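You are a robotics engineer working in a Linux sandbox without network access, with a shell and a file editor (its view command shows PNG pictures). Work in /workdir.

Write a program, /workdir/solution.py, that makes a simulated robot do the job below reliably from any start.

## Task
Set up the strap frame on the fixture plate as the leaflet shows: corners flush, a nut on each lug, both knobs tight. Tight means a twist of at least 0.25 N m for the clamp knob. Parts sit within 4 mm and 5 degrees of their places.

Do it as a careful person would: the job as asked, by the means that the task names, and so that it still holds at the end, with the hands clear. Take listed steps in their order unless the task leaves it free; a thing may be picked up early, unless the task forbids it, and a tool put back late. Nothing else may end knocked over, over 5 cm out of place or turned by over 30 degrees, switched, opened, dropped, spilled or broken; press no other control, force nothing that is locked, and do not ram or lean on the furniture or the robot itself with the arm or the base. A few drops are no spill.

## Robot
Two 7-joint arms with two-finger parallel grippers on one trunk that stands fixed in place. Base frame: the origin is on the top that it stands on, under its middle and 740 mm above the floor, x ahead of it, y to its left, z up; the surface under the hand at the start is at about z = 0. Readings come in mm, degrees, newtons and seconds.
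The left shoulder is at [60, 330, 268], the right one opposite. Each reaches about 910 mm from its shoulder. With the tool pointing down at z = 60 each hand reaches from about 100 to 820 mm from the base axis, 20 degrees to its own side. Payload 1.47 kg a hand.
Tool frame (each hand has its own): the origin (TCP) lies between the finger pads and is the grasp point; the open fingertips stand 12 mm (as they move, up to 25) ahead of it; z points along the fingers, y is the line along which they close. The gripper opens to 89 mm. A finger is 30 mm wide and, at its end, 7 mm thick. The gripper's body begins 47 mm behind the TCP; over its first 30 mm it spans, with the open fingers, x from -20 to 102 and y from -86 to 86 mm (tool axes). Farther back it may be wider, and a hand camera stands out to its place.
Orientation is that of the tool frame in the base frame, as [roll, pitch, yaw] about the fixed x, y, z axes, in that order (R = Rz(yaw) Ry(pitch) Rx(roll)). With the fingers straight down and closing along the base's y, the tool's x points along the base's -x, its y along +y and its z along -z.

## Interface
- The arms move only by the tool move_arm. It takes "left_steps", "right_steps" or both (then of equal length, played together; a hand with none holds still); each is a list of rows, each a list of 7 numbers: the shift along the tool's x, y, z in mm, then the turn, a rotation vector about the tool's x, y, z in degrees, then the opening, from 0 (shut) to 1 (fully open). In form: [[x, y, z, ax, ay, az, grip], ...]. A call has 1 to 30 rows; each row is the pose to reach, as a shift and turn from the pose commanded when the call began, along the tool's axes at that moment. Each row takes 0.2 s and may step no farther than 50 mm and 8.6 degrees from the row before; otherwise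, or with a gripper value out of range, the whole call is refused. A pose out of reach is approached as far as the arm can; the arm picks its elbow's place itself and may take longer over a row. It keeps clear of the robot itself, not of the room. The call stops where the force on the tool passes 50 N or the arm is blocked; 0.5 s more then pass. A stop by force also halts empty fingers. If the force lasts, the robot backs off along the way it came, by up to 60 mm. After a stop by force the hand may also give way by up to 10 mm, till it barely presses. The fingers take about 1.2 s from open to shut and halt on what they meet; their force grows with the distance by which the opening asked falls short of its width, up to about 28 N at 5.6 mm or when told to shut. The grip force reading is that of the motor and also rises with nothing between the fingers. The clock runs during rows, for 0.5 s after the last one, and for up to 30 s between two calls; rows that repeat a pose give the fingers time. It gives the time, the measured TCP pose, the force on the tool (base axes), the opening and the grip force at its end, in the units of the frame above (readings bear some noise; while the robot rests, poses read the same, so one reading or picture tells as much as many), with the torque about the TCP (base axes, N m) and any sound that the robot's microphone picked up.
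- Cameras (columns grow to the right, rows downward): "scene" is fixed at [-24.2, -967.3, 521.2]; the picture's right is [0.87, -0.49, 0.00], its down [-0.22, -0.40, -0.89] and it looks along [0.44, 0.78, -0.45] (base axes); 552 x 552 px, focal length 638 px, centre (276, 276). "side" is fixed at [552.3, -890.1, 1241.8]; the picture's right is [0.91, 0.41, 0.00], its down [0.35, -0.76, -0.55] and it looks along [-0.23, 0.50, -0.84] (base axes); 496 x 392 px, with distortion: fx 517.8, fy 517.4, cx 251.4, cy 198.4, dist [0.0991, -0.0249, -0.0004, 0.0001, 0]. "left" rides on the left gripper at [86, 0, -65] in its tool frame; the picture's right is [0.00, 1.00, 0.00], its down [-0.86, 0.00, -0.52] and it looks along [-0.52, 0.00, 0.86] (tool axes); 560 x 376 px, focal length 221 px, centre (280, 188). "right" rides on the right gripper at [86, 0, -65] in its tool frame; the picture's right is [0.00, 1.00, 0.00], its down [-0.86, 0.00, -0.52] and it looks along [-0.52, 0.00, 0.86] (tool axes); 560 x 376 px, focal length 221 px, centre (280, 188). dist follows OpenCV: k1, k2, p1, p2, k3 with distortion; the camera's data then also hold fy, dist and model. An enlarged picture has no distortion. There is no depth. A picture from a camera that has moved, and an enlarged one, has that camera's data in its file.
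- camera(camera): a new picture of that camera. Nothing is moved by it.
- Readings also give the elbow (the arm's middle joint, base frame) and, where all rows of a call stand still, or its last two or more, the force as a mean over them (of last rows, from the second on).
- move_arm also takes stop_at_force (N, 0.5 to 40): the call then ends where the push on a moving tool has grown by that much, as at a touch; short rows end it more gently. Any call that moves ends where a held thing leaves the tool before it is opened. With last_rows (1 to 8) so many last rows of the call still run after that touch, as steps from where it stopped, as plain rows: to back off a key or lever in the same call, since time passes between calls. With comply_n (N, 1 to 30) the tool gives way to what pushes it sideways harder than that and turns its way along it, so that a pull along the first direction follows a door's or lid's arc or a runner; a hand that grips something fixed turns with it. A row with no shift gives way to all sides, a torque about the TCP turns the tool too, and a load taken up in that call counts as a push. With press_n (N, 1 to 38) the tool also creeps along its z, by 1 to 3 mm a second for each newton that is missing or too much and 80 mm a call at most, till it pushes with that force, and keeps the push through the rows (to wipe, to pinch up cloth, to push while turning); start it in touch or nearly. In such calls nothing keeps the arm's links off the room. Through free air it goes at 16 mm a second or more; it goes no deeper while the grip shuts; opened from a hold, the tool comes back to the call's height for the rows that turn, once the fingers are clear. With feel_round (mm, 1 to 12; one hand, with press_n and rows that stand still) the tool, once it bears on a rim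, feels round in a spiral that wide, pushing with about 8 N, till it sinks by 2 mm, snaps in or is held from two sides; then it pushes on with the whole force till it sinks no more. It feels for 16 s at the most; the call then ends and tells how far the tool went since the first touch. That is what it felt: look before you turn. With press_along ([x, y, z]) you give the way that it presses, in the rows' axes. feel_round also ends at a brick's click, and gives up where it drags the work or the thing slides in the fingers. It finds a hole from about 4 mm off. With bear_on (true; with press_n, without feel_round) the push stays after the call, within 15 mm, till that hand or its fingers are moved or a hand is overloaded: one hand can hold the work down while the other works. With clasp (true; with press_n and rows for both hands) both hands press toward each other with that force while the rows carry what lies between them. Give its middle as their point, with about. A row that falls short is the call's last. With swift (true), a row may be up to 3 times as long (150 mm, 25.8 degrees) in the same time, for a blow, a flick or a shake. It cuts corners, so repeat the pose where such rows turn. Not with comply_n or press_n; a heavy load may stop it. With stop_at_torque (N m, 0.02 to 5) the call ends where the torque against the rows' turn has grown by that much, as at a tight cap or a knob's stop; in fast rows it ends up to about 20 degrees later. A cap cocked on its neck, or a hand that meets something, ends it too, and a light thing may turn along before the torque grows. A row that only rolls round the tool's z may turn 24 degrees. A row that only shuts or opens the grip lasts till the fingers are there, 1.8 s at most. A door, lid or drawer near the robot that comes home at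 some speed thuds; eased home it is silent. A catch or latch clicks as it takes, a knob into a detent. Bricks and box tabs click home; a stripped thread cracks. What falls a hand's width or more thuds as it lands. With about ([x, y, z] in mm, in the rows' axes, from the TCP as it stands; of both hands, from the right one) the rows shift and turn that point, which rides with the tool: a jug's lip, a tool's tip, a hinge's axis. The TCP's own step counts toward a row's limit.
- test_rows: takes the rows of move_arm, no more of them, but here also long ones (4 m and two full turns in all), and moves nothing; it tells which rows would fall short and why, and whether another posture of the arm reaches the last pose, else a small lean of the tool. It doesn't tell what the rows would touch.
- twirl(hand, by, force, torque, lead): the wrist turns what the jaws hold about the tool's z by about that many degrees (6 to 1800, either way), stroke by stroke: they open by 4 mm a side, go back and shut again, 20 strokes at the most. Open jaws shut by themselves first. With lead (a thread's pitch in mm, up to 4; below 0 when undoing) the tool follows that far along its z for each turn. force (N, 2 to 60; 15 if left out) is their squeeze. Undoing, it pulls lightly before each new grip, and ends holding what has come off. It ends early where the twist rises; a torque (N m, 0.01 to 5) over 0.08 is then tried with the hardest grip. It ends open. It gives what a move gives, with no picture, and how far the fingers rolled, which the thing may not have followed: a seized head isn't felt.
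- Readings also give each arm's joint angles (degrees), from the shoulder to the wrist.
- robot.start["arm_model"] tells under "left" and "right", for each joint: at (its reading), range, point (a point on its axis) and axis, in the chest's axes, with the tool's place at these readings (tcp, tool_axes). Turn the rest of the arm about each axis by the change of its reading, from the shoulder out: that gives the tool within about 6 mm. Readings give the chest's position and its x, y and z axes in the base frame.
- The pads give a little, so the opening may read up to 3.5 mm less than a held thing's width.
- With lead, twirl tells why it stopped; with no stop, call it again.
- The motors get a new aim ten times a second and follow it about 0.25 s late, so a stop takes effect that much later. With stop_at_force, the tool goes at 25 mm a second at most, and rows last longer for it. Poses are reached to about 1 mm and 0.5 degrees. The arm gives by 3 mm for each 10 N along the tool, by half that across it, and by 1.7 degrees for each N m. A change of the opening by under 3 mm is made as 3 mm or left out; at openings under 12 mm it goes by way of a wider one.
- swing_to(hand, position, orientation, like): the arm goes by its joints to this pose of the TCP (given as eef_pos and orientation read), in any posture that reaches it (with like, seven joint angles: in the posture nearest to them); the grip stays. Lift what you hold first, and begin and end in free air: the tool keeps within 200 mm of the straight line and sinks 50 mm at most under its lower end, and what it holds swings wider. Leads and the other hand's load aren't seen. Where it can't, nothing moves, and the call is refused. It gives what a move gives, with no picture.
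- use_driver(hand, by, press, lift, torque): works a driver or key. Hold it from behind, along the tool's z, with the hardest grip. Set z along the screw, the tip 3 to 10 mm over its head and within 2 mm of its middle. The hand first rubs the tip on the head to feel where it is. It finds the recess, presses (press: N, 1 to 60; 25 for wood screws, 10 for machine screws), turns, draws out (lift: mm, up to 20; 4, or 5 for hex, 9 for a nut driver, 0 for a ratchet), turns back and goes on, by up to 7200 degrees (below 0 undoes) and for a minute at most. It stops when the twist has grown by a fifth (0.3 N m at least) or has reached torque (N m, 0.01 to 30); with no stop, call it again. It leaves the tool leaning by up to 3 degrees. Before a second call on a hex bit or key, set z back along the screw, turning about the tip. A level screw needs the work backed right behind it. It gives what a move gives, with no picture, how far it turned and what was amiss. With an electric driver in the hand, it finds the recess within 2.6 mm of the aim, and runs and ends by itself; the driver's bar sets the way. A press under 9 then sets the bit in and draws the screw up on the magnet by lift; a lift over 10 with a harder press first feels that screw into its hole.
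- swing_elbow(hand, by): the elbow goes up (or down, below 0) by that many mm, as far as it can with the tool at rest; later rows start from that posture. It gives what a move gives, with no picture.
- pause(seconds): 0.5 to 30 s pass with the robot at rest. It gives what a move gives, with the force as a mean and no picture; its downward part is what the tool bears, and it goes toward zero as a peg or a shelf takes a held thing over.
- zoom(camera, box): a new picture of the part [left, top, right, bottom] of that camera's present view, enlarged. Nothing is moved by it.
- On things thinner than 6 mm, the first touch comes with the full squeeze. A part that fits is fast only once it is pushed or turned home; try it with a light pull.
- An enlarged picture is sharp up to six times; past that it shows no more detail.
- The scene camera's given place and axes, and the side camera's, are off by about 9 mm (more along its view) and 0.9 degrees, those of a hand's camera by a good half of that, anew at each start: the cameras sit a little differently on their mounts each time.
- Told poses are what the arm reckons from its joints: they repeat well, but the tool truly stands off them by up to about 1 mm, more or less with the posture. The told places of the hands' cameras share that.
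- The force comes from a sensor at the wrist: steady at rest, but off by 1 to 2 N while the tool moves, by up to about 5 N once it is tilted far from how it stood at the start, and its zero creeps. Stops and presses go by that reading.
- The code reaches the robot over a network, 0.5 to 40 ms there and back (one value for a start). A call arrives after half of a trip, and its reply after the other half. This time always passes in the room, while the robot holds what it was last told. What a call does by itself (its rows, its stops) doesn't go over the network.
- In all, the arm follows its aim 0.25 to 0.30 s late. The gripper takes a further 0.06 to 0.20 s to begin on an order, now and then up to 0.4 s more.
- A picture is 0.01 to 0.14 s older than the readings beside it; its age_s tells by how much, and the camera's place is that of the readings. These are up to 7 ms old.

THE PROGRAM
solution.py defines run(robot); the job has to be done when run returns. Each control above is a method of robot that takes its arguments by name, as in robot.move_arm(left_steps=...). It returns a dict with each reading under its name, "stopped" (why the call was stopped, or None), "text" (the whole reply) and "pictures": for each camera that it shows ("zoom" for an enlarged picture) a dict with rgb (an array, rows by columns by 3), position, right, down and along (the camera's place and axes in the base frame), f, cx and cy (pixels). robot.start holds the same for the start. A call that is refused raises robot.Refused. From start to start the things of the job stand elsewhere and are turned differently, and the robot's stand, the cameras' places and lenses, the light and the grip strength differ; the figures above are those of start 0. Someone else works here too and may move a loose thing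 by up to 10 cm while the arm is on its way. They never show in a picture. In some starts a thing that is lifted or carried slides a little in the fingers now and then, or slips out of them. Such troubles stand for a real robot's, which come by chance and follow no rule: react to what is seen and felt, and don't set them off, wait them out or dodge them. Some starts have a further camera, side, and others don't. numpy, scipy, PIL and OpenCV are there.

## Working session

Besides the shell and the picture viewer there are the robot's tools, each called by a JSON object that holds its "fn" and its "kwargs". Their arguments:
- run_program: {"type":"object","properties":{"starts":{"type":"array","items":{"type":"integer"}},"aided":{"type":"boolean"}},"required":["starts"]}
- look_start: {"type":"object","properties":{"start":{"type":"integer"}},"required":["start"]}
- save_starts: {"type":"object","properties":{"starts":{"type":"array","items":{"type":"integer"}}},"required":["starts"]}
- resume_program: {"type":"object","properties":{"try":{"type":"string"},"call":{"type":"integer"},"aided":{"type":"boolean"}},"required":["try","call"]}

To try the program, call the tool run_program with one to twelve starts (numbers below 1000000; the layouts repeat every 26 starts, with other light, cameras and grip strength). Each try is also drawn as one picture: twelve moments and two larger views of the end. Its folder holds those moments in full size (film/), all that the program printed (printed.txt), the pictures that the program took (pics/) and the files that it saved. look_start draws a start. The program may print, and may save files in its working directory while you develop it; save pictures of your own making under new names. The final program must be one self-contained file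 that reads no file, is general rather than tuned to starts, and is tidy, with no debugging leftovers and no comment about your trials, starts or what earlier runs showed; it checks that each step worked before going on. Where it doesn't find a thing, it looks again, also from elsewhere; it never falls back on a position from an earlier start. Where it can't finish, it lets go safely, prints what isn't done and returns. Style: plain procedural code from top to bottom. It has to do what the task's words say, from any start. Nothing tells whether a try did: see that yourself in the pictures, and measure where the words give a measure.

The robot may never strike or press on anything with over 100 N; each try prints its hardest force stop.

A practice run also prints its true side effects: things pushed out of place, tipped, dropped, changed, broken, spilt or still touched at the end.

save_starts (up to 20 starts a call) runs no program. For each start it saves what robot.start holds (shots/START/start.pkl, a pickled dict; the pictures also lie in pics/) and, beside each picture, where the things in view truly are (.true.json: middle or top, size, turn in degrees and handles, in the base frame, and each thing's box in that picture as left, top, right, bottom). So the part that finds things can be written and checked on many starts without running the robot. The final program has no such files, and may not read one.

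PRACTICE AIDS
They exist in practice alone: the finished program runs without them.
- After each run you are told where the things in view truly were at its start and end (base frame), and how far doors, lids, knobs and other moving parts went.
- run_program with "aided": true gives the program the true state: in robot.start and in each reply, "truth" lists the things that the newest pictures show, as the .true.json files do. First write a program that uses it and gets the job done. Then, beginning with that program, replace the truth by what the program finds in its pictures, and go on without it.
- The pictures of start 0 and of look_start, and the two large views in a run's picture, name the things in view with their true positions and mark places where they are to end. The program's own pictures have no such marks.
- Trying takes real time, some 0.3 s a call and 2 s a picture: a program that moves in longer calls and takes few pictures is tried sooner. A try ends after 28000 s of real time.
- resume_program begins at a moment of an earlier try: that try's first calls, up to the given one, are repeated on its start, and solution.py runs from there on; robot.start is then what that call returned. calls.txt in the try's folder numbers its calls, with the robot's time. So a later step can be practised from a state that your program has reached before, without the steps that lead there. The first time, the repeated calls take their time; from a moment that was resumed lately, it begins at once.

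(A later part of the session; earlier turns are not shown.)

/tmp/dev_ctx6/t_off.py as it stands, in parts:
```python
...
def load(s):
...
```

```bash
cd /workdir; for f in runs/02[6-9]*/say.txt runs/03*/say.txt runs/04*/say.txt; do awk -v f=$(basename $(dirname $f)) '/ plan /{p=$0} /STEP/{st=$NF} /low path/{lp=$1} /test_rows/{tr=$0; trn=$1} /NO ROUTE low/{ print f, "pkl",st, ($1-lp<12 && lp? "PATHOK":"nopath"), substr(p,12,190); if ($1==trn) print "      ", substr(tr,12,230)}' $f; done | cut -c1-260
```

```text
026_start82 pkl 54 PATHOK plan locating pin [560.2 -194.8 -0.0|y-1.1 L0.0] 1s right cost 1.9 w8 pick [560.2 -194.8 47.0|y-46.1 L0.0] -> [355.2 305.2 3.9|y-119.9 L0.0] tool [355.2 305.2 50.8|y-119.9 L0.0] open 22/22 h
026_start85 pkl 43 nopath plan stop pin [102.6 -502.7 12.5|y44.2 L90.0] 2s right cost 12.4 w25 pick [135.5 -478.8 34.2|y-135.8 L38.6] -> [255.9 -94.4 6.0|y-240.1 L0.0] tool [244.7 -75.0 46.2|y-240.1 L54.0] open 32/39
026_start85 pkl 56 nopath plan locating pin [195.1 -284.6 0.0|y-0.8 L0.0] 4s left cost 3.9 w8 pick [201.0 -283.1 45.7|y-165.8 L24.0] -> [356.1 105.4 4.0|y-210.1 L0.0] tool [361.4 102.4 49.7|y-210.1 L24.0] open 22/22 
026_start85 pkl 73 nopath plan locating pin [312.5 -197.4 6.9|y-57.9 L71.9] 8s right cost 8.8 w8 pick [335.5 -224.1 42.1|y-243.9 L22.3] -> [305.9 -144.5 4.0|y-30.1 L0.0] tool [326.2 -156.3 47.9|y-30.1 L54.0] open 22/
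026_start85 pkl 110 nopath plan long tube [168.3 342.1 0.0|y-264.8 L0.0] 11s right cost 12.8 w25 pick [173.3 287.7 42.3|y-264.8 L42.0] -> [281.0 -19.5 18.0|y-90.1 L0.0] tool [281.1 35.2 60.3|y-90.1 L42.0] open 39/39 h
026_start85 pkl 110 nopath plan long tube [168.3 342.1 0.0|y-264.8 L0.0] 11s right cost 12.8 w25 pick [173.3 287.7 42.3|y-264.8 L42.0] -> [281.0 -19.5 18.0|y-90.1 L0.0] tool [281.1 35.2 60.3|y-90.1 L42.0] open 39/39 h
026_start85 pkl 110 nopath plan long tube [168.3 342.1 0.0|y-264.8 L0.0] 11s right cost 12.8 w25 pick [173.3 287.7 42.3|y-264.8 L42.0] -> [281.0 -19.5 18.0|y-90.1 L0.0] tool [281.1 35.2 60.3|y-90.1 L42.0] open 39/39 h
026_start85 pkl 353 PATHOK plan stop pin [172.6 -113.7 12.5|y-174.8 L90.0] 3s right cost 8.7 w25 pick [127.5 -117.8 28.4|y-174.8 L48.0] -> [406.1 55.4 6.0|y-165.1 L0.0] tool [421.5 59.5 51.2|y-165.1 L42.0] open 39/39 
          test_rows right hand would fall short: row 1, 2, 3, 4, 5, 6, 7, 8, 9 (row 1: joint 1 at its end (1 is at the shoulder); short by 6.0 mm and 1.0 degrees; another posture of the arm reaches the last pose)
026_start85 pkl 387 nopath plan stop pin [194.9 210.8 12.5|y-0.1 L90.0] 6s right cost 7.7 w25 pick [240.1 210.7 28.4|y-0.1 L48.0] -> [255.9 -94.4 6.0|y-60.1 L0.0] tool [248.0 -80.6 51.2|y-60.1 L42.0] open 39/39 hover 
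027_start108 pkl 59 nopath plan locating pin [191.0 -209.6 0.0|y-2.5 L0.0] 0s left cost 1.5 w8 pick [192.6 -209.7 46.9|y-182.5 L6.0] -> [306.0 55.9 4.1|y-225.1 L0.0] tool [307.1 54.8 51.0|y-225.1 L6.0] open 22/22 hove
028_start106 pkl 48 nopath plan locating pin [141.0 -216.1 0.0|y4.0 L0.0] 5s left cost 3.1 w8 pick [145.3 -214.6 46.2|y-161.0 L18.0] -> [355.9 5.6 4.0|y-225.0 L0.0] tool [359.2 2.3 50.3|y-225.0 L18.0] open 22/22 hover
028_start109 pkl 37 nopath plan stop pin [349.1 -77.4 7.7|y-5.1 L72.2] 16s right cost 6.6 w25 pick [371.7 -80.9 32.8|y-188.7 L24.2] -> [145.0 200.0 0.0|y-90.0 L0.0] tool [145.0 183.1 29.5|y-90.0 L48.0] open 39/39 hove
028_start109 pkl 209 nopath plan nut [127.3 -188.6 0.0|y55.4 L0.0] 2s left cost 3.5 w17 pick [125.8 -190.7 27.8|y-124.6 L6.0] -> [356.5 305.1 23.9|y-240.0 L0.0] tool [355.2 307.3 51.7|y-240.0 L6.0] open 31/24 hover 0.0
028_start111 pkl 48 nopath plan locating pin [194.4 -287.4 0.0|y-2.4 L0.0] 11s left cost 3.9 w8 pick [200.3 -286.1 45.7|y-167.4 L24.0] -> [356.0 104.0 4.2|y-210.0 L0.0] tool [361.2 101.0 49.8|y-210.0 L24.0] open 22/22
028_start111 pkl 90 nopath plan long tube [168.7 341.9 0.0|y-264.8 L0.0] 19s right cost 12.8 w25 pick [173.7 287.5 42.3|y-264.8 L42.0] -> [280.9 -20.9 18.2|y-90.0 L0.0] tool [280.9 33.7 60.4|y-90.0 L42.0] open 39/39 h
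028_start111 pkl 90 nopath plan long tube [168.7 341.9 0.0|y-264.8 L0.0] 19s right cost 12.8 w25 pick [173.7 287.5 42.3|y-264.8 L42.0] -> [280.9 -20.9 18.2|y-90.0 L0.0] tool [280.9 33.7 60.4|y-90.0 L42.0] open 39/39 h
028_start111 pkl 90 nopath plan long tube [168.7 341.9 0.0|y-264.8 L0.0] 19s right cost 12.8 w25 pick [173.7 287.5 42.3|y-264.8 L42.0] -> [280.9 -20.9 18.2|y-90.0 L0.0] tool [280.9 33.7 60.4|y-90.0 L42.0] open 39/39 h
028_start111 pkl 97 nopath plan long tube [112.1 134.2 0.0|y-240.0 L0.0] 0s right cost 0.6 w25 pick [112.1 134.2 30.7|y-240.0 L0.0] -> [280.9 -20.9 18.2|y-90.0 L0.0] tool [280.9 -20.9 48.9|y-90.0 L0.0] open 39/39 hove
028_start114 pkl 46 nopath plan stop pin [310.3 532.0 12.5|y60.0 L90.0] 15s left cost 7.0 w25 pick [329.6 565.4 30.9|y-120.0 L30.0] -> [256.3 106.1 6.1|y-105.0 L0.0] tool [251.5 88.4 44.7|y-105.0 L60.0] open 39/39 hov
028_start114 pkl 194 nopath plan bar [119.1 451.5 0.0|y55.5 L0.0] 6s left cost 5.4 w22 pick [122.6 456.5 31.1|y-124.5 L24.0] -> [331.3 131.2 43.1|y-180.0 L0.0] tool [337.4 131.2 74.1|y-180.0 L24.0] open 36/36 hover 0.0
028_start114 pkl 241 nopath plan knob [265.7 -294.0 0.0|y55.8 L0.0] 1s left cost 1.1 w39 pick [265.7 -294.0 35.4|y-259.2 L0.0] -> [331.3 131.2 58.1|y-210.0 L0.0] tool [331.3 131.2 93.5|y-210.0 L0.0] open 53/53 hover 0.
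028_start133 pkl 46 nopath plan stop pin [151.3 146.1 12.5|y-29.8 L90.0] 11s left cost 6.9 w25 pick [186.4 126.0 29.7|y-209.8 L36.0] -> [256.4 -193.9 6.2|y-255.0 L0.0] tool [251.9 -177.3 46.7|y-255.0 L54.0] open 39/39
028_start135 pkl 37 nopath plan stop pin [349.0 -76.7 8.0|y-9.1 L72.4] 16s right cost 6.7 w25 pick [371.7 -80.1 33.0|y-188.6 L24.4] -> [140.0 200.0 0.0|y-90.0 L0.0] tool [140.0 183.1 29.5|y-90.0 L48.0] open 39/39 hove
028_start137 pkl 44 nopath plan stop pin [333.4 -497.4 12.5|y-171.1 L90.0] 3s right cost 13.6 w25 pick [292.0 -509.9 34.8|y-171.1 L49.7] -> [255.9 55.6 6.1|y45.0 L0.0] tool [239.5 39.3 48.8|y45.0 L42.0] open 39/39 hov
028_start137 pkl 66 nopath plan stop pin [466.0 -305.7 12.5|y-1.5 L90.0] 3s right cost 7.0 w25 pick [504.6 -306.6 30.9|y-181.5 L30.0] -> [255.9 -94.4 6.1|y-240.0 L0.0] tool [246.7 -78.4 44.7|y-240.0 L60.0] open 39/39 
028_start137 pkl 152 nopath plan long tube [168.1 340.9 0.0|y-264.8 L0.0] 18s right cost 12.8 w25 pick [173.1 286.5 42.3|y-264.8 L42.0] -> [280.9 -19.4 18.1|y-90.0 L0.0] tool [280.9 35.3 60.3|y-90.0 L42.0] open 39/39 h
028_start137 pkl 158 nopath plan stop pin [337.2 59.1 29.5|y73.5 L88.9] 7s right cost 13.0 w25 pick [338.5 85.6 53.0|y-106.5 L43.1] -> [585.0 -315.0 0.0|y-180.0 L0.0] tool [561.2 -315.0 26.3|y-180.0 L48.0] open 32/39 h
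029_start156 pkl 69 nopath plan stop pin [142.1 141.5 12.5|y-89.2 L90.0] 4s left cost 6.8 w25 pick [142.7 101.0 29.7|y-269.2 L36.0] -> [256.6 -194.5 5.9|y-255.0 L0.0] tool [252.1 -177.9 46.4|y-255.0 L54.0] open 39/39 
029_start157 pkl 43 nopath plan stop pin [461.6 -366.2 12.5|y-115.2 L90.0] 15s right cost 7.8 w25 pick [445.1 -401.1 30.9|y64.8 L30.0] -> [206.7 -45.1 6.1|y-45.0 L0.0] tool [219.8 -58.2 44.7|y-45.0 L60.0] open 39/39 h
029_start161 pkl 37 nopath plan stop pin [349.8 -75.6 6.4|y-9.1 L71.3] 11s right cost 6.7 w25 pick [372.0 -78.9 31.9|y-188.4 L23.3] -> [140.0 200.0 0.0|y-90.0 L0.0] tool [140.0 183.1 29.5|y-90.0 L48.0] open 39/39 hove
029_start161 pkl 61 nopath plan stop pin [134.6 132.6 12.5|y-60.1 L90.0] 10s left cost 7.2 w25 pick [153.9 99.2 30.9|y-240.1 L30.0] -> [256.6 106.5 5.9|y-104.9 L0.0] tool [251.9 88.7 44.5|y-104.9 L60.0] open 39/39 hov
029_start162 pkl 97 nopath plan long tube [96.1 167.9 0.0|y25.4 L0.0] 21s left cost 9.5 w25 pick [130.0 184.0 29.8|y25.4 L42.0] -> [280.6 -19.5 18.0|y-90.0 L0.0] tool [280.6 -57.1 47.8|y-90.0 L42.0] open 39/39 hover 0
029_start163 pkl 48 nopath plan locating pin [195.0 -287.1 0.0|y-0.2 L0.0] 6s left cost 3.9 w8 pick [200.9 -285.5 45.7|y-165.2 L24.0] -> [356.2 104.3 3.9|y-210.0 L0.0] tool [361.4 101.2 49.6|y-210.0 L24.0] open 22/22 
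029_start163 pkl 90 nopath plan long tube [168.6 338.9 0.0|y-264.8 L0.0] 11s right cost 9.5 w25 pick [175.7 261.6 32.6|y-264.8 L30.0] -> [115.0 135.0 0.0|y-150.0 L0.0] tool [182.2 173.8 32.6|y-150.0 L30.0] open 39/39 
029_start163 pkl 90 nopath plan long tube [168.6 338.9 0.0|y-264.8 L0.0] 11s right cost 9.5 w25 pick [175.7 261.6 32.6|y-264.8 L30.0] -> [115.0 135.0 0.0|y-150.0 L0.0] tool [182.2 173.8 32.6|y-150.0 L30.0] open 39/39 
029_start164 pkl 4 nopath plan stop pin [150.3 -270.6 0.0|y3.8 L0.0] 25s left cost 4.9 w25 pick [155.0 -265.2 47.3|y-131.2 L30.0] -> [406.4 255.5 5.8|y-195.0 L0.0] tool [413.3 253.6 53.1|y-195.0 L30.0] open 39/39 hov
029_start168 pkl 37 nopath plan stop pin [345.0 -250.1 8.4|y-4.2 L74.9] 12s right cost 9.1 w25 pick [378.5 -255.6 37.3|y-176.6 L40.6] -> [255.2 4.8 6.0|y-225.0 L0.0] tool [241.2 18.8 45.9|y-225.0 L36.0] open 39/39 hov
031_start13 pkl 82 nopath plan long tube [221.2 327.6 0.0|y-249.0 L0.0] 5s right cost 5.4 w25 pick [225.3 316.8 32.6|y-249.0 L30.0] -> [280.9 -20.7 17.9|y-90.0 L0.0] tool [280.9 -9.1 50.6|y-90.0 L30.0] open 39/39 hov
```

```bash
cd /workdir; cat dev/t_carry.py | head -60; grep -c "low path" runs/02[6-9]*/say.txt runs/03*/say.txt | awk -F: '{s+=$2} END {print s}'; grep -h "low path" runs/02[6-9]*/say.txt runs/03*/say.txt | awk '{split($NF,a,"\\.\\."); h[int(a[2]/20)*20]++} END {for (k in h) print k,h[k]}' | sort -n
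```

```text
# low paths for the planned moves of logged step states
exec(open('/workdir/dev/t_lib.py').read())
def one(th,p,step):
    hand=p.hand; at=p.pick.pose@p.grip
    job.aim={hand:backed(at,50)}; job.reading={hand+'_grip_width':p.width}
    th['in_hand']=inv(p.grip); old=th['pose']; th['pose']=backed(at,50)@th['in_hand']; job.held=th
    t=time.time(); T=raised(raised(p.place.pose,LEAD_IN[th['kind']]+p.place.hover)@p.grip,22); path=low_path(hand,T); job.held=None; th['pose']=old
    return path,T,time.time()-t
for r in sys.argv[1:]:
    get(r,'stock'); job.mishaps=[]; job.refused=[]; job.held=None; print(r)
    img=np.full((420,780,3),255,np.uint8); px=lambda p:(int(390-p[1]/2),int(380-p[0]/2))
    xs,ys=(np.arange(l,h,2.) for l,h in BENCH); img[:]=(255-np.clip(relief(job.things,xs,ys)*2,0,200))[::-1,::-1,None]
    for step,(kind,place) in enumerate(PLAN):
        c=loose(kind)
        if not c: print('  none',kind); continue
        th=max(c,key=lambda t:t['sure']); goals=[(0,T) for T in twins(kind,plate_pose()@place)]
        p=plan_move(th,lambda h,g:goals,kind=='knob')
        if p:
            path,T,dt=one(th,p,step)
            if path is None: print('  ',step,kind,p.hand,'NO PATH',Q_(p.pick.pose@p.grip),Q_(T),np.round(attitude(p.hand,p.pick.pose@p.grip)),np.round(attitude(p.hand,T)))
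            else:
                low=[apply(P@th['in_hand'],SHAPES[kind]['corners'])[:,2].min() for P in path]
                e=apart(path[-1],raised(T,path[-1][2,3]-T[2,3])),apart(path[0],raised(job.aim[p.hand],path[0][2,3]-job.aim[p.hand][2,3]))
                if max(low)>100 or np.max(e)>0.1 or dt>2: print('  ',step,kind,len(steps_through(path)),'low %.0f..%.0f end %.0f'%(min(low),max(low),path[-1][2,3]),'%.1fs'%dt,np.round(e,2).ravel())
                cv2.polylines(img,[np.array([px(P[:2,3]) for P in path])],False,(255,0,0) if p.hand=='left' else (0,120,0),1)
        th.update(step=step,pose=p.place.pose if p else plate_pose()@place)
    Image.fromarray(img).save(f'/tmp/carry_{r}.png')
ims=[np.array(Image.open(f'/tmp/carry_{r}.png')) for r in sys.argv[1:5]]
while len(ims)%2: ims.append(ims[0]*0)
Image.fromarray(np.vstack([np.hstack(ims[k:k+2]) for k in range(0,len(ims),2)])).save('/workdir/m1.png')
767
80 82
100 508
120 153
140 15
160 3
200 2
340 4
```

```bash
cd /workdir/runs/043_start214; cat printed.txt | uniq -c; python - <<'E'
import glob,os,json,numpy as np
np.set_printoptions(suppress=True,precision=0)
pics=sorted(int(os.path.basename(f).split('_')[0]) for f in glob.glob('pics/*_zoom.png'))
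calls=[l.split() for l in open('calls.txt') if l.strip()]
z=[int(c[0]) for c in calls if c[3]=='zoom']
m=dict(zip(z,pics))
def tcp(f):
    d=json.load(open(f)); r,dn,al=(np.array(d[k]) for k in('right','down','along'))
    x=-0.856*dn-0.517*al; zz=-0.517*dn+0.856*al
    return '%s lean %.0f yaw %.0f f%.0f'%(np.array(d['position'])-86*x+65*zz, np.degrees(np.arccos(-zz[2])), np.degrees(np.arctan2(r[1],r[0]))-90,d['f'])
out=[];last=None
for c in calls[150:540]:
    n=int(c[0])
    if c[3]=='zoom':
        s=tcp('pics/%03d_zoom.json'%m[n])
        if s[-4:] in('f441','f442','f440','f220','f221') and last and last[-4:] in('f441','f442','f440','f220','f221'): last=s; continue
        out.append('\n%d %s ZOOM %s'%(n,c[1],s)); last=s
    else:
        out.append(c[3][:2]+'@'+c[1]); last=None if c[3]=='move_arm' else last
print(' '.join(out))
E
```

```text
     32 Trying again: the stop pin has slipped out of the fingers.
      1 Stopped: the stop pin has slipped out of the fingers.
      1 Not in place: stop pin, locating pin, locating pin, long tube, long tube, short tube, short tube, lug, lug, nut, nut, bar, bar, washer, washer, knob, knob.
sw@202.0 pa@203.0 
153 203.0 ZOOM [ 572. -263.  217.] lean 25 yaw 48 f221 sw@205.9 pa@206.9 sw@210.0 pa@211.0 sw@213.1 pa@214.1 mo@228.7 sw@234.9 pa@236.0 
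182 236.0 ZOOM [326.  30. 162.] lean 25 yaw -266 f221 sw@239.0 pa@240.0 sw@243.2 pa@244.2 sw@246.2 pa@247.2 sw@253.6 pa@254.6 sw@257.3 pa@258.3 te@258.3 mo@260.1 
214 260.1 ZOOM [ 530. -504.  150.] lean nan yaw 88 f905 mo@264.8 
216 264.8 ZOOM [ 530. -504.  102.] lean 0 yaw 88 f854 mo@266.0 mo@271.5 mo@272.9 mo@274.0 mo@274.8 te@274.8 mo@277.6 mo@278.8 mo@279.5 sw@282.4 pa@283.4 
228 283.5 ZOOM [ 513. -334.  217.] lean 25 yaw 40 f221 sw@286.4 pa@287.4 sw@290.5 pa@291.5 sw@293.6 pa@294.6 mo@301.7 sw@308.0 pa@309.0 
257 309.0 ZOOM [325.  30. 163.] lean 25 yaw -266 f221 sw@312.0 pa@313.0 sw@316.2 pa@317.2 sw@319.3 pa@320.3 sw@327.2 pa@328.2 te@328.2 mo@329.7 
287 329.8 ZOOM [ 498. -108.  150.] lean 0 yaw -157 f766 mo@335.6 
289 335.6 ZOOM [ 498. -108.   72.] lean 0 yaw -157 f600 mo@337.1 mo@340.2 mo@341.3 mo@342.5 mo@343.2 te@343.2 mo@345.0 te@345.0 
298 345.0 ZOOM [404. -97. 109.] lean nan yaw -150 f221 
299 345.1 ZOOM [404. -97. 109.] lean nan yaw -150 f427 mo@346.1 
301 346.2 ZOOM [404. -96.  82.] lean 1 yaw -150 f428 mo@348.4 mo@350.6 mo@351.3 mo@352.4 mo@354.2 
307 354.2 ZOOM [404. -97. 150.] lean 0 yaw -150 f221 
308 354.3 ZOOM [404. -97. 150.] lean nan yaw -150 f910 sw@356.1 pa@357.1 te@357.1 mo@358.1 
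313 358.1 ZOOM [ 461. -405.  150.] lean nan yaw -197 f800 mo@364.0 
315 364.0 ZOOM [ 461. -405.   72.] lean 0 yaw -197 f623 mo@365.2 mo@368.3 mo@369.7 mo@370.8 mo@371.6 te@371.6 mo@376.1 te@376.2 mo@378.2 te@378.2 
326 378.2 ZOOM [255.  53. 110.] lean nan yaw -120 f221 
327 378.3 ZOOM [255.  53. 110.] lean nan yaw -120 f429 mo@379.4 
329 379.4 ZOOM [254.  53.  83.] lean 0 yaw -120 f430 mo@381.6 mo@382.4 mo@383.1 mo@383.9 mo@385.4 mo@395.0 mo@396.1 mo@397.9 
338 397.9 ZOOM [257.  52. 151.] lean 1 yaw -120 f221 
339 397.9 ZOOM [257.  52. 151.] lean 1 yaw -120 f922 mo@399.5 sw@403.2 pa@404.2 
343 404.2 ZOOM [ 574. -303.  139.] lean 25 yaw 44 f221 sw@407.2 pa@408.2 sw@411.5 pa@412.5 sw@414.4 pa@415.4 sw@427.8 pa@428.8 te@428.8 mo@430.1 
373 430.1 ZOOM [ 533. -393.  150.] lean 30 yaw 86 f785 mo@436.0 
375 436.1 ZOOM [ 536. -357.   56.] lean 30 yaw 86 f713 mo@437.5 mo@440.2 mo@441.6 mo@442.7 mo@444.3 sw@446.1 pa@447.1 sw@448.9 pa@449.9 te@449.9 
386 449.9 ZOOM [231. -57. 151.] lean 60 yaw -240 f221 
387 450.0 ZOOM [231. -57. 151.] lean 60 yaw -240 f498 mo@451.4 
389 451.5 ZOOM [246. -80.  80.] lean 60 yaw -240 f500 mo@452.1 mo@453.6 mo@454.4 sw@455.6 pa@456.6 
395 456.6 ZOOM [248. -45. 217.] lean 25 yaw -265 f221 sw@459.7 pa@460.8 sw@463.7 pa@464.7 sw@466.8 pa@467.9 mo@482.6 sw@488.9 pa@489.9 
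424 489.9 ZOOM [325.  30. 162.] lean 25 yaw -266 f221 sw@492.9 pa@493.9 sw@497.1 pa@498.1 sw@500.1 pa@501.1 mo@505.6 sw@512.0 pa@513.0 
453 513.0 ZOOM [234. -66. 139.] lean 25 yaw -265 f221 sw@516.1 pa@517.2 sw@520.9 pa@521.9 sw@523.4 pa@524.4 mo@530.5 sw@532.9 pa@533.9 sw@536.0 pa@537.0 sw@539.1 pa@540.1 sw@542.1 pa@543.1 sw@546.0 pa@547.0 sw@548.7 pa@549.7 te@549.7 mo@551.3 
494 551.3 ZOOM [ 240. -121.  150.] lean 2 yaw -250 f762 mo@557.2 
496 557.2 ZOOM [ 241. -118.   76.] lean 3 yaw -250 f617 mo@558.4 mo@561.6 mo@562.9 mo@564.0 mo@565.3 mo@566.0 sw@569.6 pa@570.6 
505 570.6 ZOOM [ 288. -136.  218.] lean 25 yaw -23 f221 sw@573.6 pa@574.6 sw@578.4 pa@579.4 sw@581.5 pa@582.5 mo@595.3 sw@601.6 pa@602.6 
534 602.6 ZOOM [381. -28. 163.] lean 25 yaw -7 f221 sw@605.5 pa@606.6<stdin>:10: RuntimeWarning: invalid value encountered in arccos
```

```bash
cd /workdir/runs/043_start214; python - <<'E'
import glob,os
from PIL import Image,ImageDraw
pics=sorted(int(os.path.basename(f).split('_')[0]) for f in glob.glob('pics/*_zoom.png'))
calls=[l.split() for l in open('calls.txt') if l.strip()]
z=[int(c[0]) for c in calls if c[3]=='zoom']
mm=dict(zip(z,pics))
ks=[375,386,387,389,395,402,494,496,453]
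W,H=560,376
m=Image.new('RGB',(W*3,H*3))
for i,k in enumerate(ks):
    im=Image.open('pics/%03d_zoom.png'%mm[k]).convert('RGB').resize((W,H)); ImageDraw.Draw(im).text((4,4),str(k),fill='red'); m.paste(im,(i%3*W,i//3*H))
m.save('/tmp/p214.png')
E
```

```text
(no output)
```

View /tmp/p214.png

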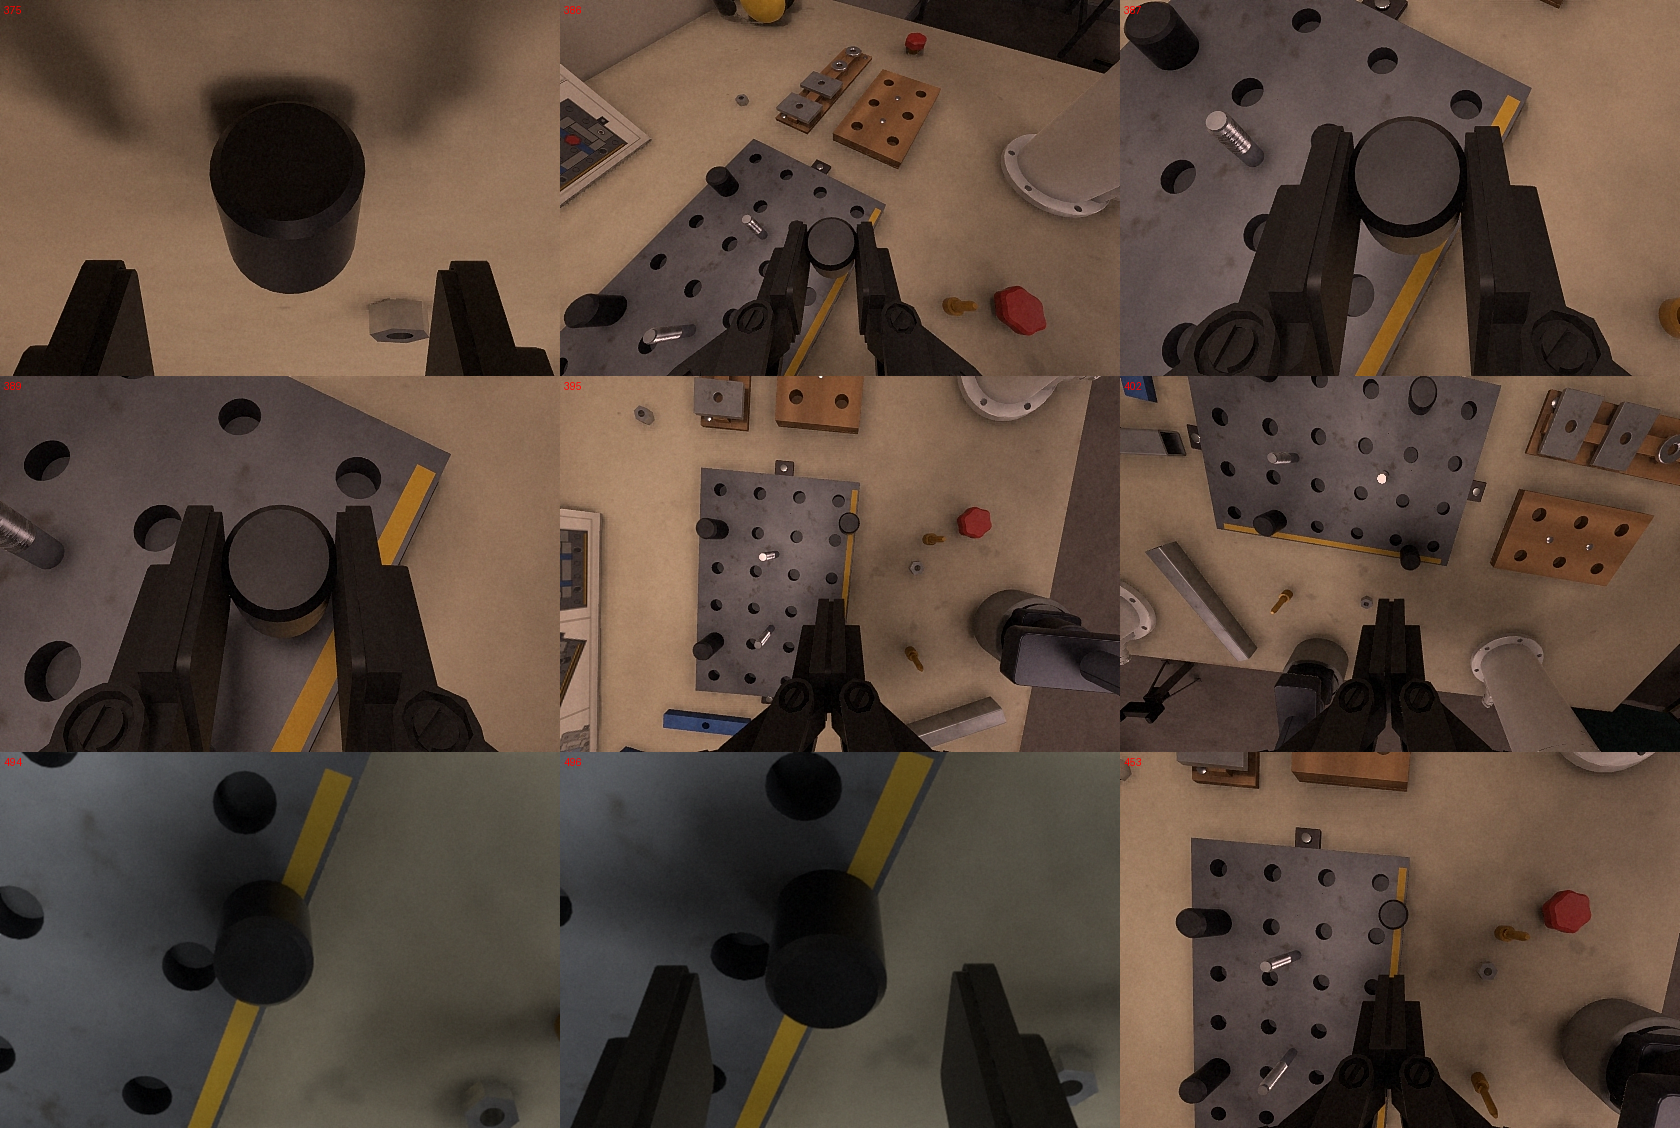

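```bash
cd /workdir; rm dev/fresh.txt; cat > solution.py <<'E'
import numpy as np
def run(robot):
    s=robot.start
    h=min(('left','right'),key=lambda h:s[h+'_eef_pos'][2])
    def show(tag,r): print(tag,r[h+'_eef_pos'],r[h+'_orientation'],'F',r[h+'_contact_force'],'M',r[h+'_moment'],'w',r[h+'_grip_width'],r['stopped'],'t',r['t']); return r
    show('start',s)
    def mv(tag,rows,**k): return show(tag,robot.move_arm(**{h+'_steps':rows},**k))
    r=mv('pull20',[[0,0,-25,0,0,0,0],[0,0,-50,0,0,0,0]],stop_at_force=20)
    r=show('pause',robot.pause(seconds=1))
    r=mv('pull+twist',[[0,0,-4,0,0,0,0]]+[[0,0,-4-0.3*k,0,0,3*k,0] for k in range(1,11)],stop_at_torque=0.6)
    r=show('pause',robot.pause(seconds=1))
    r=mv('twist back',[[0,0,-0.3*k,0,0,-3*k,0] for k in range(1,21)],stop_at_torque=1.2)
    r=show('pause',robot.pause(seconds=1))
    r=mv('pull20',[[0,0,-25,0,0,0,0],[0,0,-50,0,0,0,0]],stop_at_force=20)
    robot.camera(camera=h)
E
```

```text
(no output)
```

{"fn": "resume_program", "kwargs": {"try": "043_start214", "call": 499}}

```text
start 214: the program ran to its end; ended at 580 s after 8 calls; force stops 0; side effects: none; picture: runs/046_start214/film.png
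truly, at the start (base frame, mm): stop pin middle [541.0, -300.0, 21.0], turned -125.0 degrees; stop pin middle [500.0, -107.0, 21.0], turned 117.0 degrees; stop pin middle [170.0, -360.0, 21.0], turned -91.0 degrees; stop pin middle [532.0, -502.0, 21.0], turned -100.0 degrees; locating pin middle [130.0, -108.0, 24.0], turned 162.0 degrees; strap lug middle [411.0, -252.0, 18.0], turned -90.0 degrees; weld nut middle [142.0, -68.0, 5.0], turned 160.0 degrees; long frame tube middle [96.0, 168.0, 13.0], turned -154.0 degrees; short frame tube middle [487.0, 363.0, 13.0], turned 77.0 degrees; clamp bar middle [489.0, 270.0, 5.0], turned -104.0 degrees; thick washer middle [411.0, -372.0, 18.0], turned -90.0 degrees; locating pin middle [134.0, 54.0, 24.0], turned -176.0 degrees; strap lug middle [411.0, -314.0, 18.0], turned -90.0 degrees; weld nut middle [513.0, -231.0, 5.0], turned -105.0 degrees; long frame tube middle [307.0, 267.0, 13.0], turned -82.0 degrees; short frame tube middle [408.0, 352.0, 13.0], turned 3.0 degrees
truly, at the end (base frame, mm): stop pin middle [240.0, -116.0, 25.0], turned -76.0 degrees; stop pin middle [406.0, -95.0, 27.0], turned 124.0 degrees; stop pin middle [406.0, 55.0, 27.0], turned -32.0 degrees; stop pin middle [256.0, 55.0, 27.0], turned 7.0 degrees; locating pin middle [130.0, -108.0, 24.0], turned 162.0 degrees; strap lug middle [411.0, -252.0, 18.0], turned -90.0 degrees; weld nut middle [142.0, -68.0, 5.0], turned 160.0 degrees; long frame tube middle [96.0, 168.0, 13.0], turned -154.0 degrees; short frame tube middle [487.0, 363.0, 13.0], turned 77.0 degrees; clamp bar middle [489.0, 270.0, 5.0], turned -104.0 degrees; thick washer middle [411.0, -372.0, 18.0], turned -90.0 degrees; locating pin middle [134.0, 54.0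, 24.0], turned -176.0 degrees; strap lug middle [411.0, -314.0, 18.0], turned -90.0 degrees; weld nut middle [513.0, -231.0, 5.0], turned -105.0 degrees; long frame tube middle [307.0, 267.0, 13.0], turned -82.0 degrees; short frame tube middle [408.0, 352.0, 13.0], turned 3.0 degrees
start [240.7, -116.5, 46.7] [-179.6, 2.5, -70.2] F [1.9, 0.7, 0.6] M [-0.1, 0.25, 0.09] w 24.8 None t 562.9
pull20 [241.3, -119.5, 87.1] [-179.5, 2.3, -70.2] F [0.6, 0.3, 0.1] M [-0.02, 0.08, 0.0] w 0.0 stopped in row 2 (left hand): the held thing left the tool; the commanded pose is now the measured one t 564.9
pause [241.2, -119.4, 86.9] [-179.5, 2.3, -70.2] F [0.2, 0.0, 0.1] M [0.0, 0.02, 0.01] w 0.0 None t 566.4
pull+twist [241.6, -120.7, 94.1] [179.1, 2.0, -100.2] F [0.5, -0.2, 0.3] M [0.03, 0.07, 0.0] w 0.0 None t 569.9
pause [241.5, -120.6, 93.9] [179.1, 2.0, -100.1] F [0.5, -0.2, 0.4] M [0.02, 0.07, 0.0] w 0.0 None t 571.4
twist back [241.0, -120.9, 100.3] [-178.6, 1.9, -40.5] F [0.4, -0.3, 0.0] M [0.05, 0.05, 0.01] w 0.0 None t 576.0
pause [241.1, -120.8, 100.2] [-178.6, 1.9, -40.5] F [0.4, 0.0, -0.2] M [0.01, 0.06, 0.0] w 0.0 None t 577.5
pull20 [241.9, -122.5, 150.5] [-178.6, 1.9, -40.5] F [0.3, 0.0, 0.0] M [0.0, 0.03, 0.0] w 0.0 None t 580.0
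```

```bash
cd /workdir; cat > solution.py <<'E'
import numpy as np
def run(robot):
    s=robot.start
    h=min(('left','right'),key=lambda h:s[h+'_eef_pos'][2])
    def show(tag,r): print(tag,r[h+'_eef_pos'],r[h+'_orientation'],'F',r[h+'_contact_force'],'M',r[h+'_moment'],'w',r[h+'_grip_width'],r['stopped'],'t',r['t']); return r
    show('start',s)
    def mv(tag,rows,**k): return show(tag,robot.move_arm(**{h+'_steps':rows},**k))
    for k in range(3): mv('pull',[[0,0,-2,0,0,0,0]]*2)
    for k in range(4): mv('twist',[[0,0,-0.5*j,0,0,(4 if k<2 else -4)*j,0] for j in (1,2,3,3)])
    mv('open',[[0,0,0,0,0,0,0.45]])
    mv('down',[[0,0,10,0,0,0,0.45]])
    r=show('twirl',robot.twirl(hand=h,by=-360,force=60,lead=-4)); print([l for l in r['text'].split('\n') if not l.startswith(('left_','right_'))])
    robot.camera(camera=h)
E
```

```text
(no output)
```

{"fn": "resume_program", "kwargs": {"try": "043_start214", "call": 499}}

```text
start 214: the program ran to its end; ended at 606 s after 11 calls; force stops 0; side effects: none; picture: runs/047_start214/film.png
truly, at the start (base frame, mm): stop pin middle [541.0, -300.0, 21.0], turned -125.0 degrees; stop pin middle [500.0, -107.0, 21.0], turned 117.0 degrees; stop pin middle [170.0, -360.0, 21.0], turned -91.0 degrees; stop pin middle [532.0, -502.0, 21.0], turned -100.0 degrees; locating pin middle [130.0, -108.0, 24.0], turned 162.0 degrees; strap lug middle [411.0, -252.0, 18.0], turned -90.0 degrees; weld nut middle [142.0, -68.0, 5.0], turned 160.0 degrees; long frame tube middle [96.0, 168.0, 13.0], turned -154.0 degrees; short frame tube middle [487.0, 363.0, 13.0], turned 77.0 degrees; clamp bar middle [489.0, 270.0, 5.0], turned -104.0 degrees; thick washer middle [411.0, -372.0, 18.0], turned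 -90.0 degrees; locating pin middle [134.0, 54.0, 24.0], turned -176.0 degrees; strap lug middle [411.0, -314.0, 18.0], turned -90.0 degrees; weld nut middle [513.0, -231.0, 5.0], turned -105.0 degrees; long frame tube middle [307.0, 267.0, 13.0], turned -82.0 degrees; short frame tube middle [408.0, 352.0, 13.0], turned 3.0 degrees
truly, at the end (base frame, mm): stop pin middle [240.0, -116.0, 25.0], turned -76.0 degrees; stop pin middle [406.0, -95.0, 27.0], turned 124.0 degrees; stop pin middle [406.0, 55.0, 27.0], turned -32.0 degrees; stop pin middle [256.0, 55.0, 27.0], turned 7.0 degrees; locating pin middle [130.0, -108.0, 24.0], turned 162.0 degrees; strap lug middle [411.0, -252.0, 18.0], turned -90.0 degrees; weld nut middle [142.0, -68.0, 5.0], turned 160.0 degrees; long frame tube middle [96.0, 168.0, 13.0], turned -154.0 degrees; short frame tube middle [487.0, 363.0, 13.0], turned 77.0 degrees; clamp bar middle [489.0, 270.0, 5.0], turned -104.0 degrees; thick washer middle [411.0, -372.0, 18.0], turned -90.0 degrees; locating pin middle [134.0, 54.0, 24.0], turned -176.0 degrees; strap lug middle [411.0, -314.0, 18.0], turned -90.0 degrees; weld nut middle [513.0, -231.0, 5.0], turned -105.0 degrees; long frame tube middle [307.0, 267.0, 13.0], turned -82.0 degrees; short frame tube middle [408.0, 352.0, 13.0], turned 3.0 degrees
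start [240.7, -116.5, 46.7] [-179.6, 2.5, -70.2] F [1.9, 0.7, 0.6] M [-0.1, 0.25, 0.09] w 24.8 None t 562.9
pull [240.7, -116.5, 46.7] [-179.6, 2.5, -70.2] F [1.1, -1.1, -2.4] M [0.01, 0.07, 0.07] w 24.8 None t 563.8
pull [240.7, -116.5, 46.7] [-179.6, 2.5, -70.2] F [1.9, -2.8, -6.9] M [-0.12, 0.13, -0.02] w 24.8 None t 564.8
pull [240.7, -116.5, 46.7] [-179.6, 2.5, -70.2] F [3.0, -5.0, -11.1] M [-0.15, 0.11, 0.01] w 24.8 None t 565.7
twist [240.5, -115.3, 48.2] [179.8, 2.9, -82.2] F [0.8, 2.6, -12.2] M [0.09, 0.09, 0.06] w 24.8 None t 567.0
twist [241.1, -115.5, 51.2] [179.2, 2.7, -93.9] F [0.6, 1.2, -13.2] M [0.06, 0.03, 0.16] w 24.8 None t 568.4
twist [240.8, -116.5, 52.9] [179.9, 2.6, -82.5] F [-0.1, 1.7, -11.4] M [0.06, 0.01, -0.16] w 24.8 None t 569.7
twist [240.7, -116.7, 55.1] [-179.7, 2.5, -70.2] F [0.2, 0.4, -9.5] M [-0.04, 0.13, 0.05] w 24.8 None t 571.0
open [240.8, -116.9, 55.3] [-179.7, 2.5, -70.2] F [0.4, 0.1, 0.2] M [-0.01, 0.05, 0.01] w 40.0 None t 573.0
down [240.9, -116.8, 48.1] [-179.7, 2.5, -70.2] F [0.6, -0.1, -0.1] M [0.02, 0.08, 0.0] w 40.0 None t 573.8
twirl [241.1, -117.8, 51.0] [-179.9, -3.0, 108.2] F [0.1, 0.0, 0.0] M [0.0, 0.0, 0.01] w 38.0 None t 606.5
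['t: 606.5', 'chest position: [-0.2, -0.1, 268.1]', 'chest axes: [[1.0, 0.0, 0.0], [0.0, 1.0, 0.0], [0.0, 0.0, 1.0]]', 'fingers rolled: -360.0', 'strokes: 4']
```

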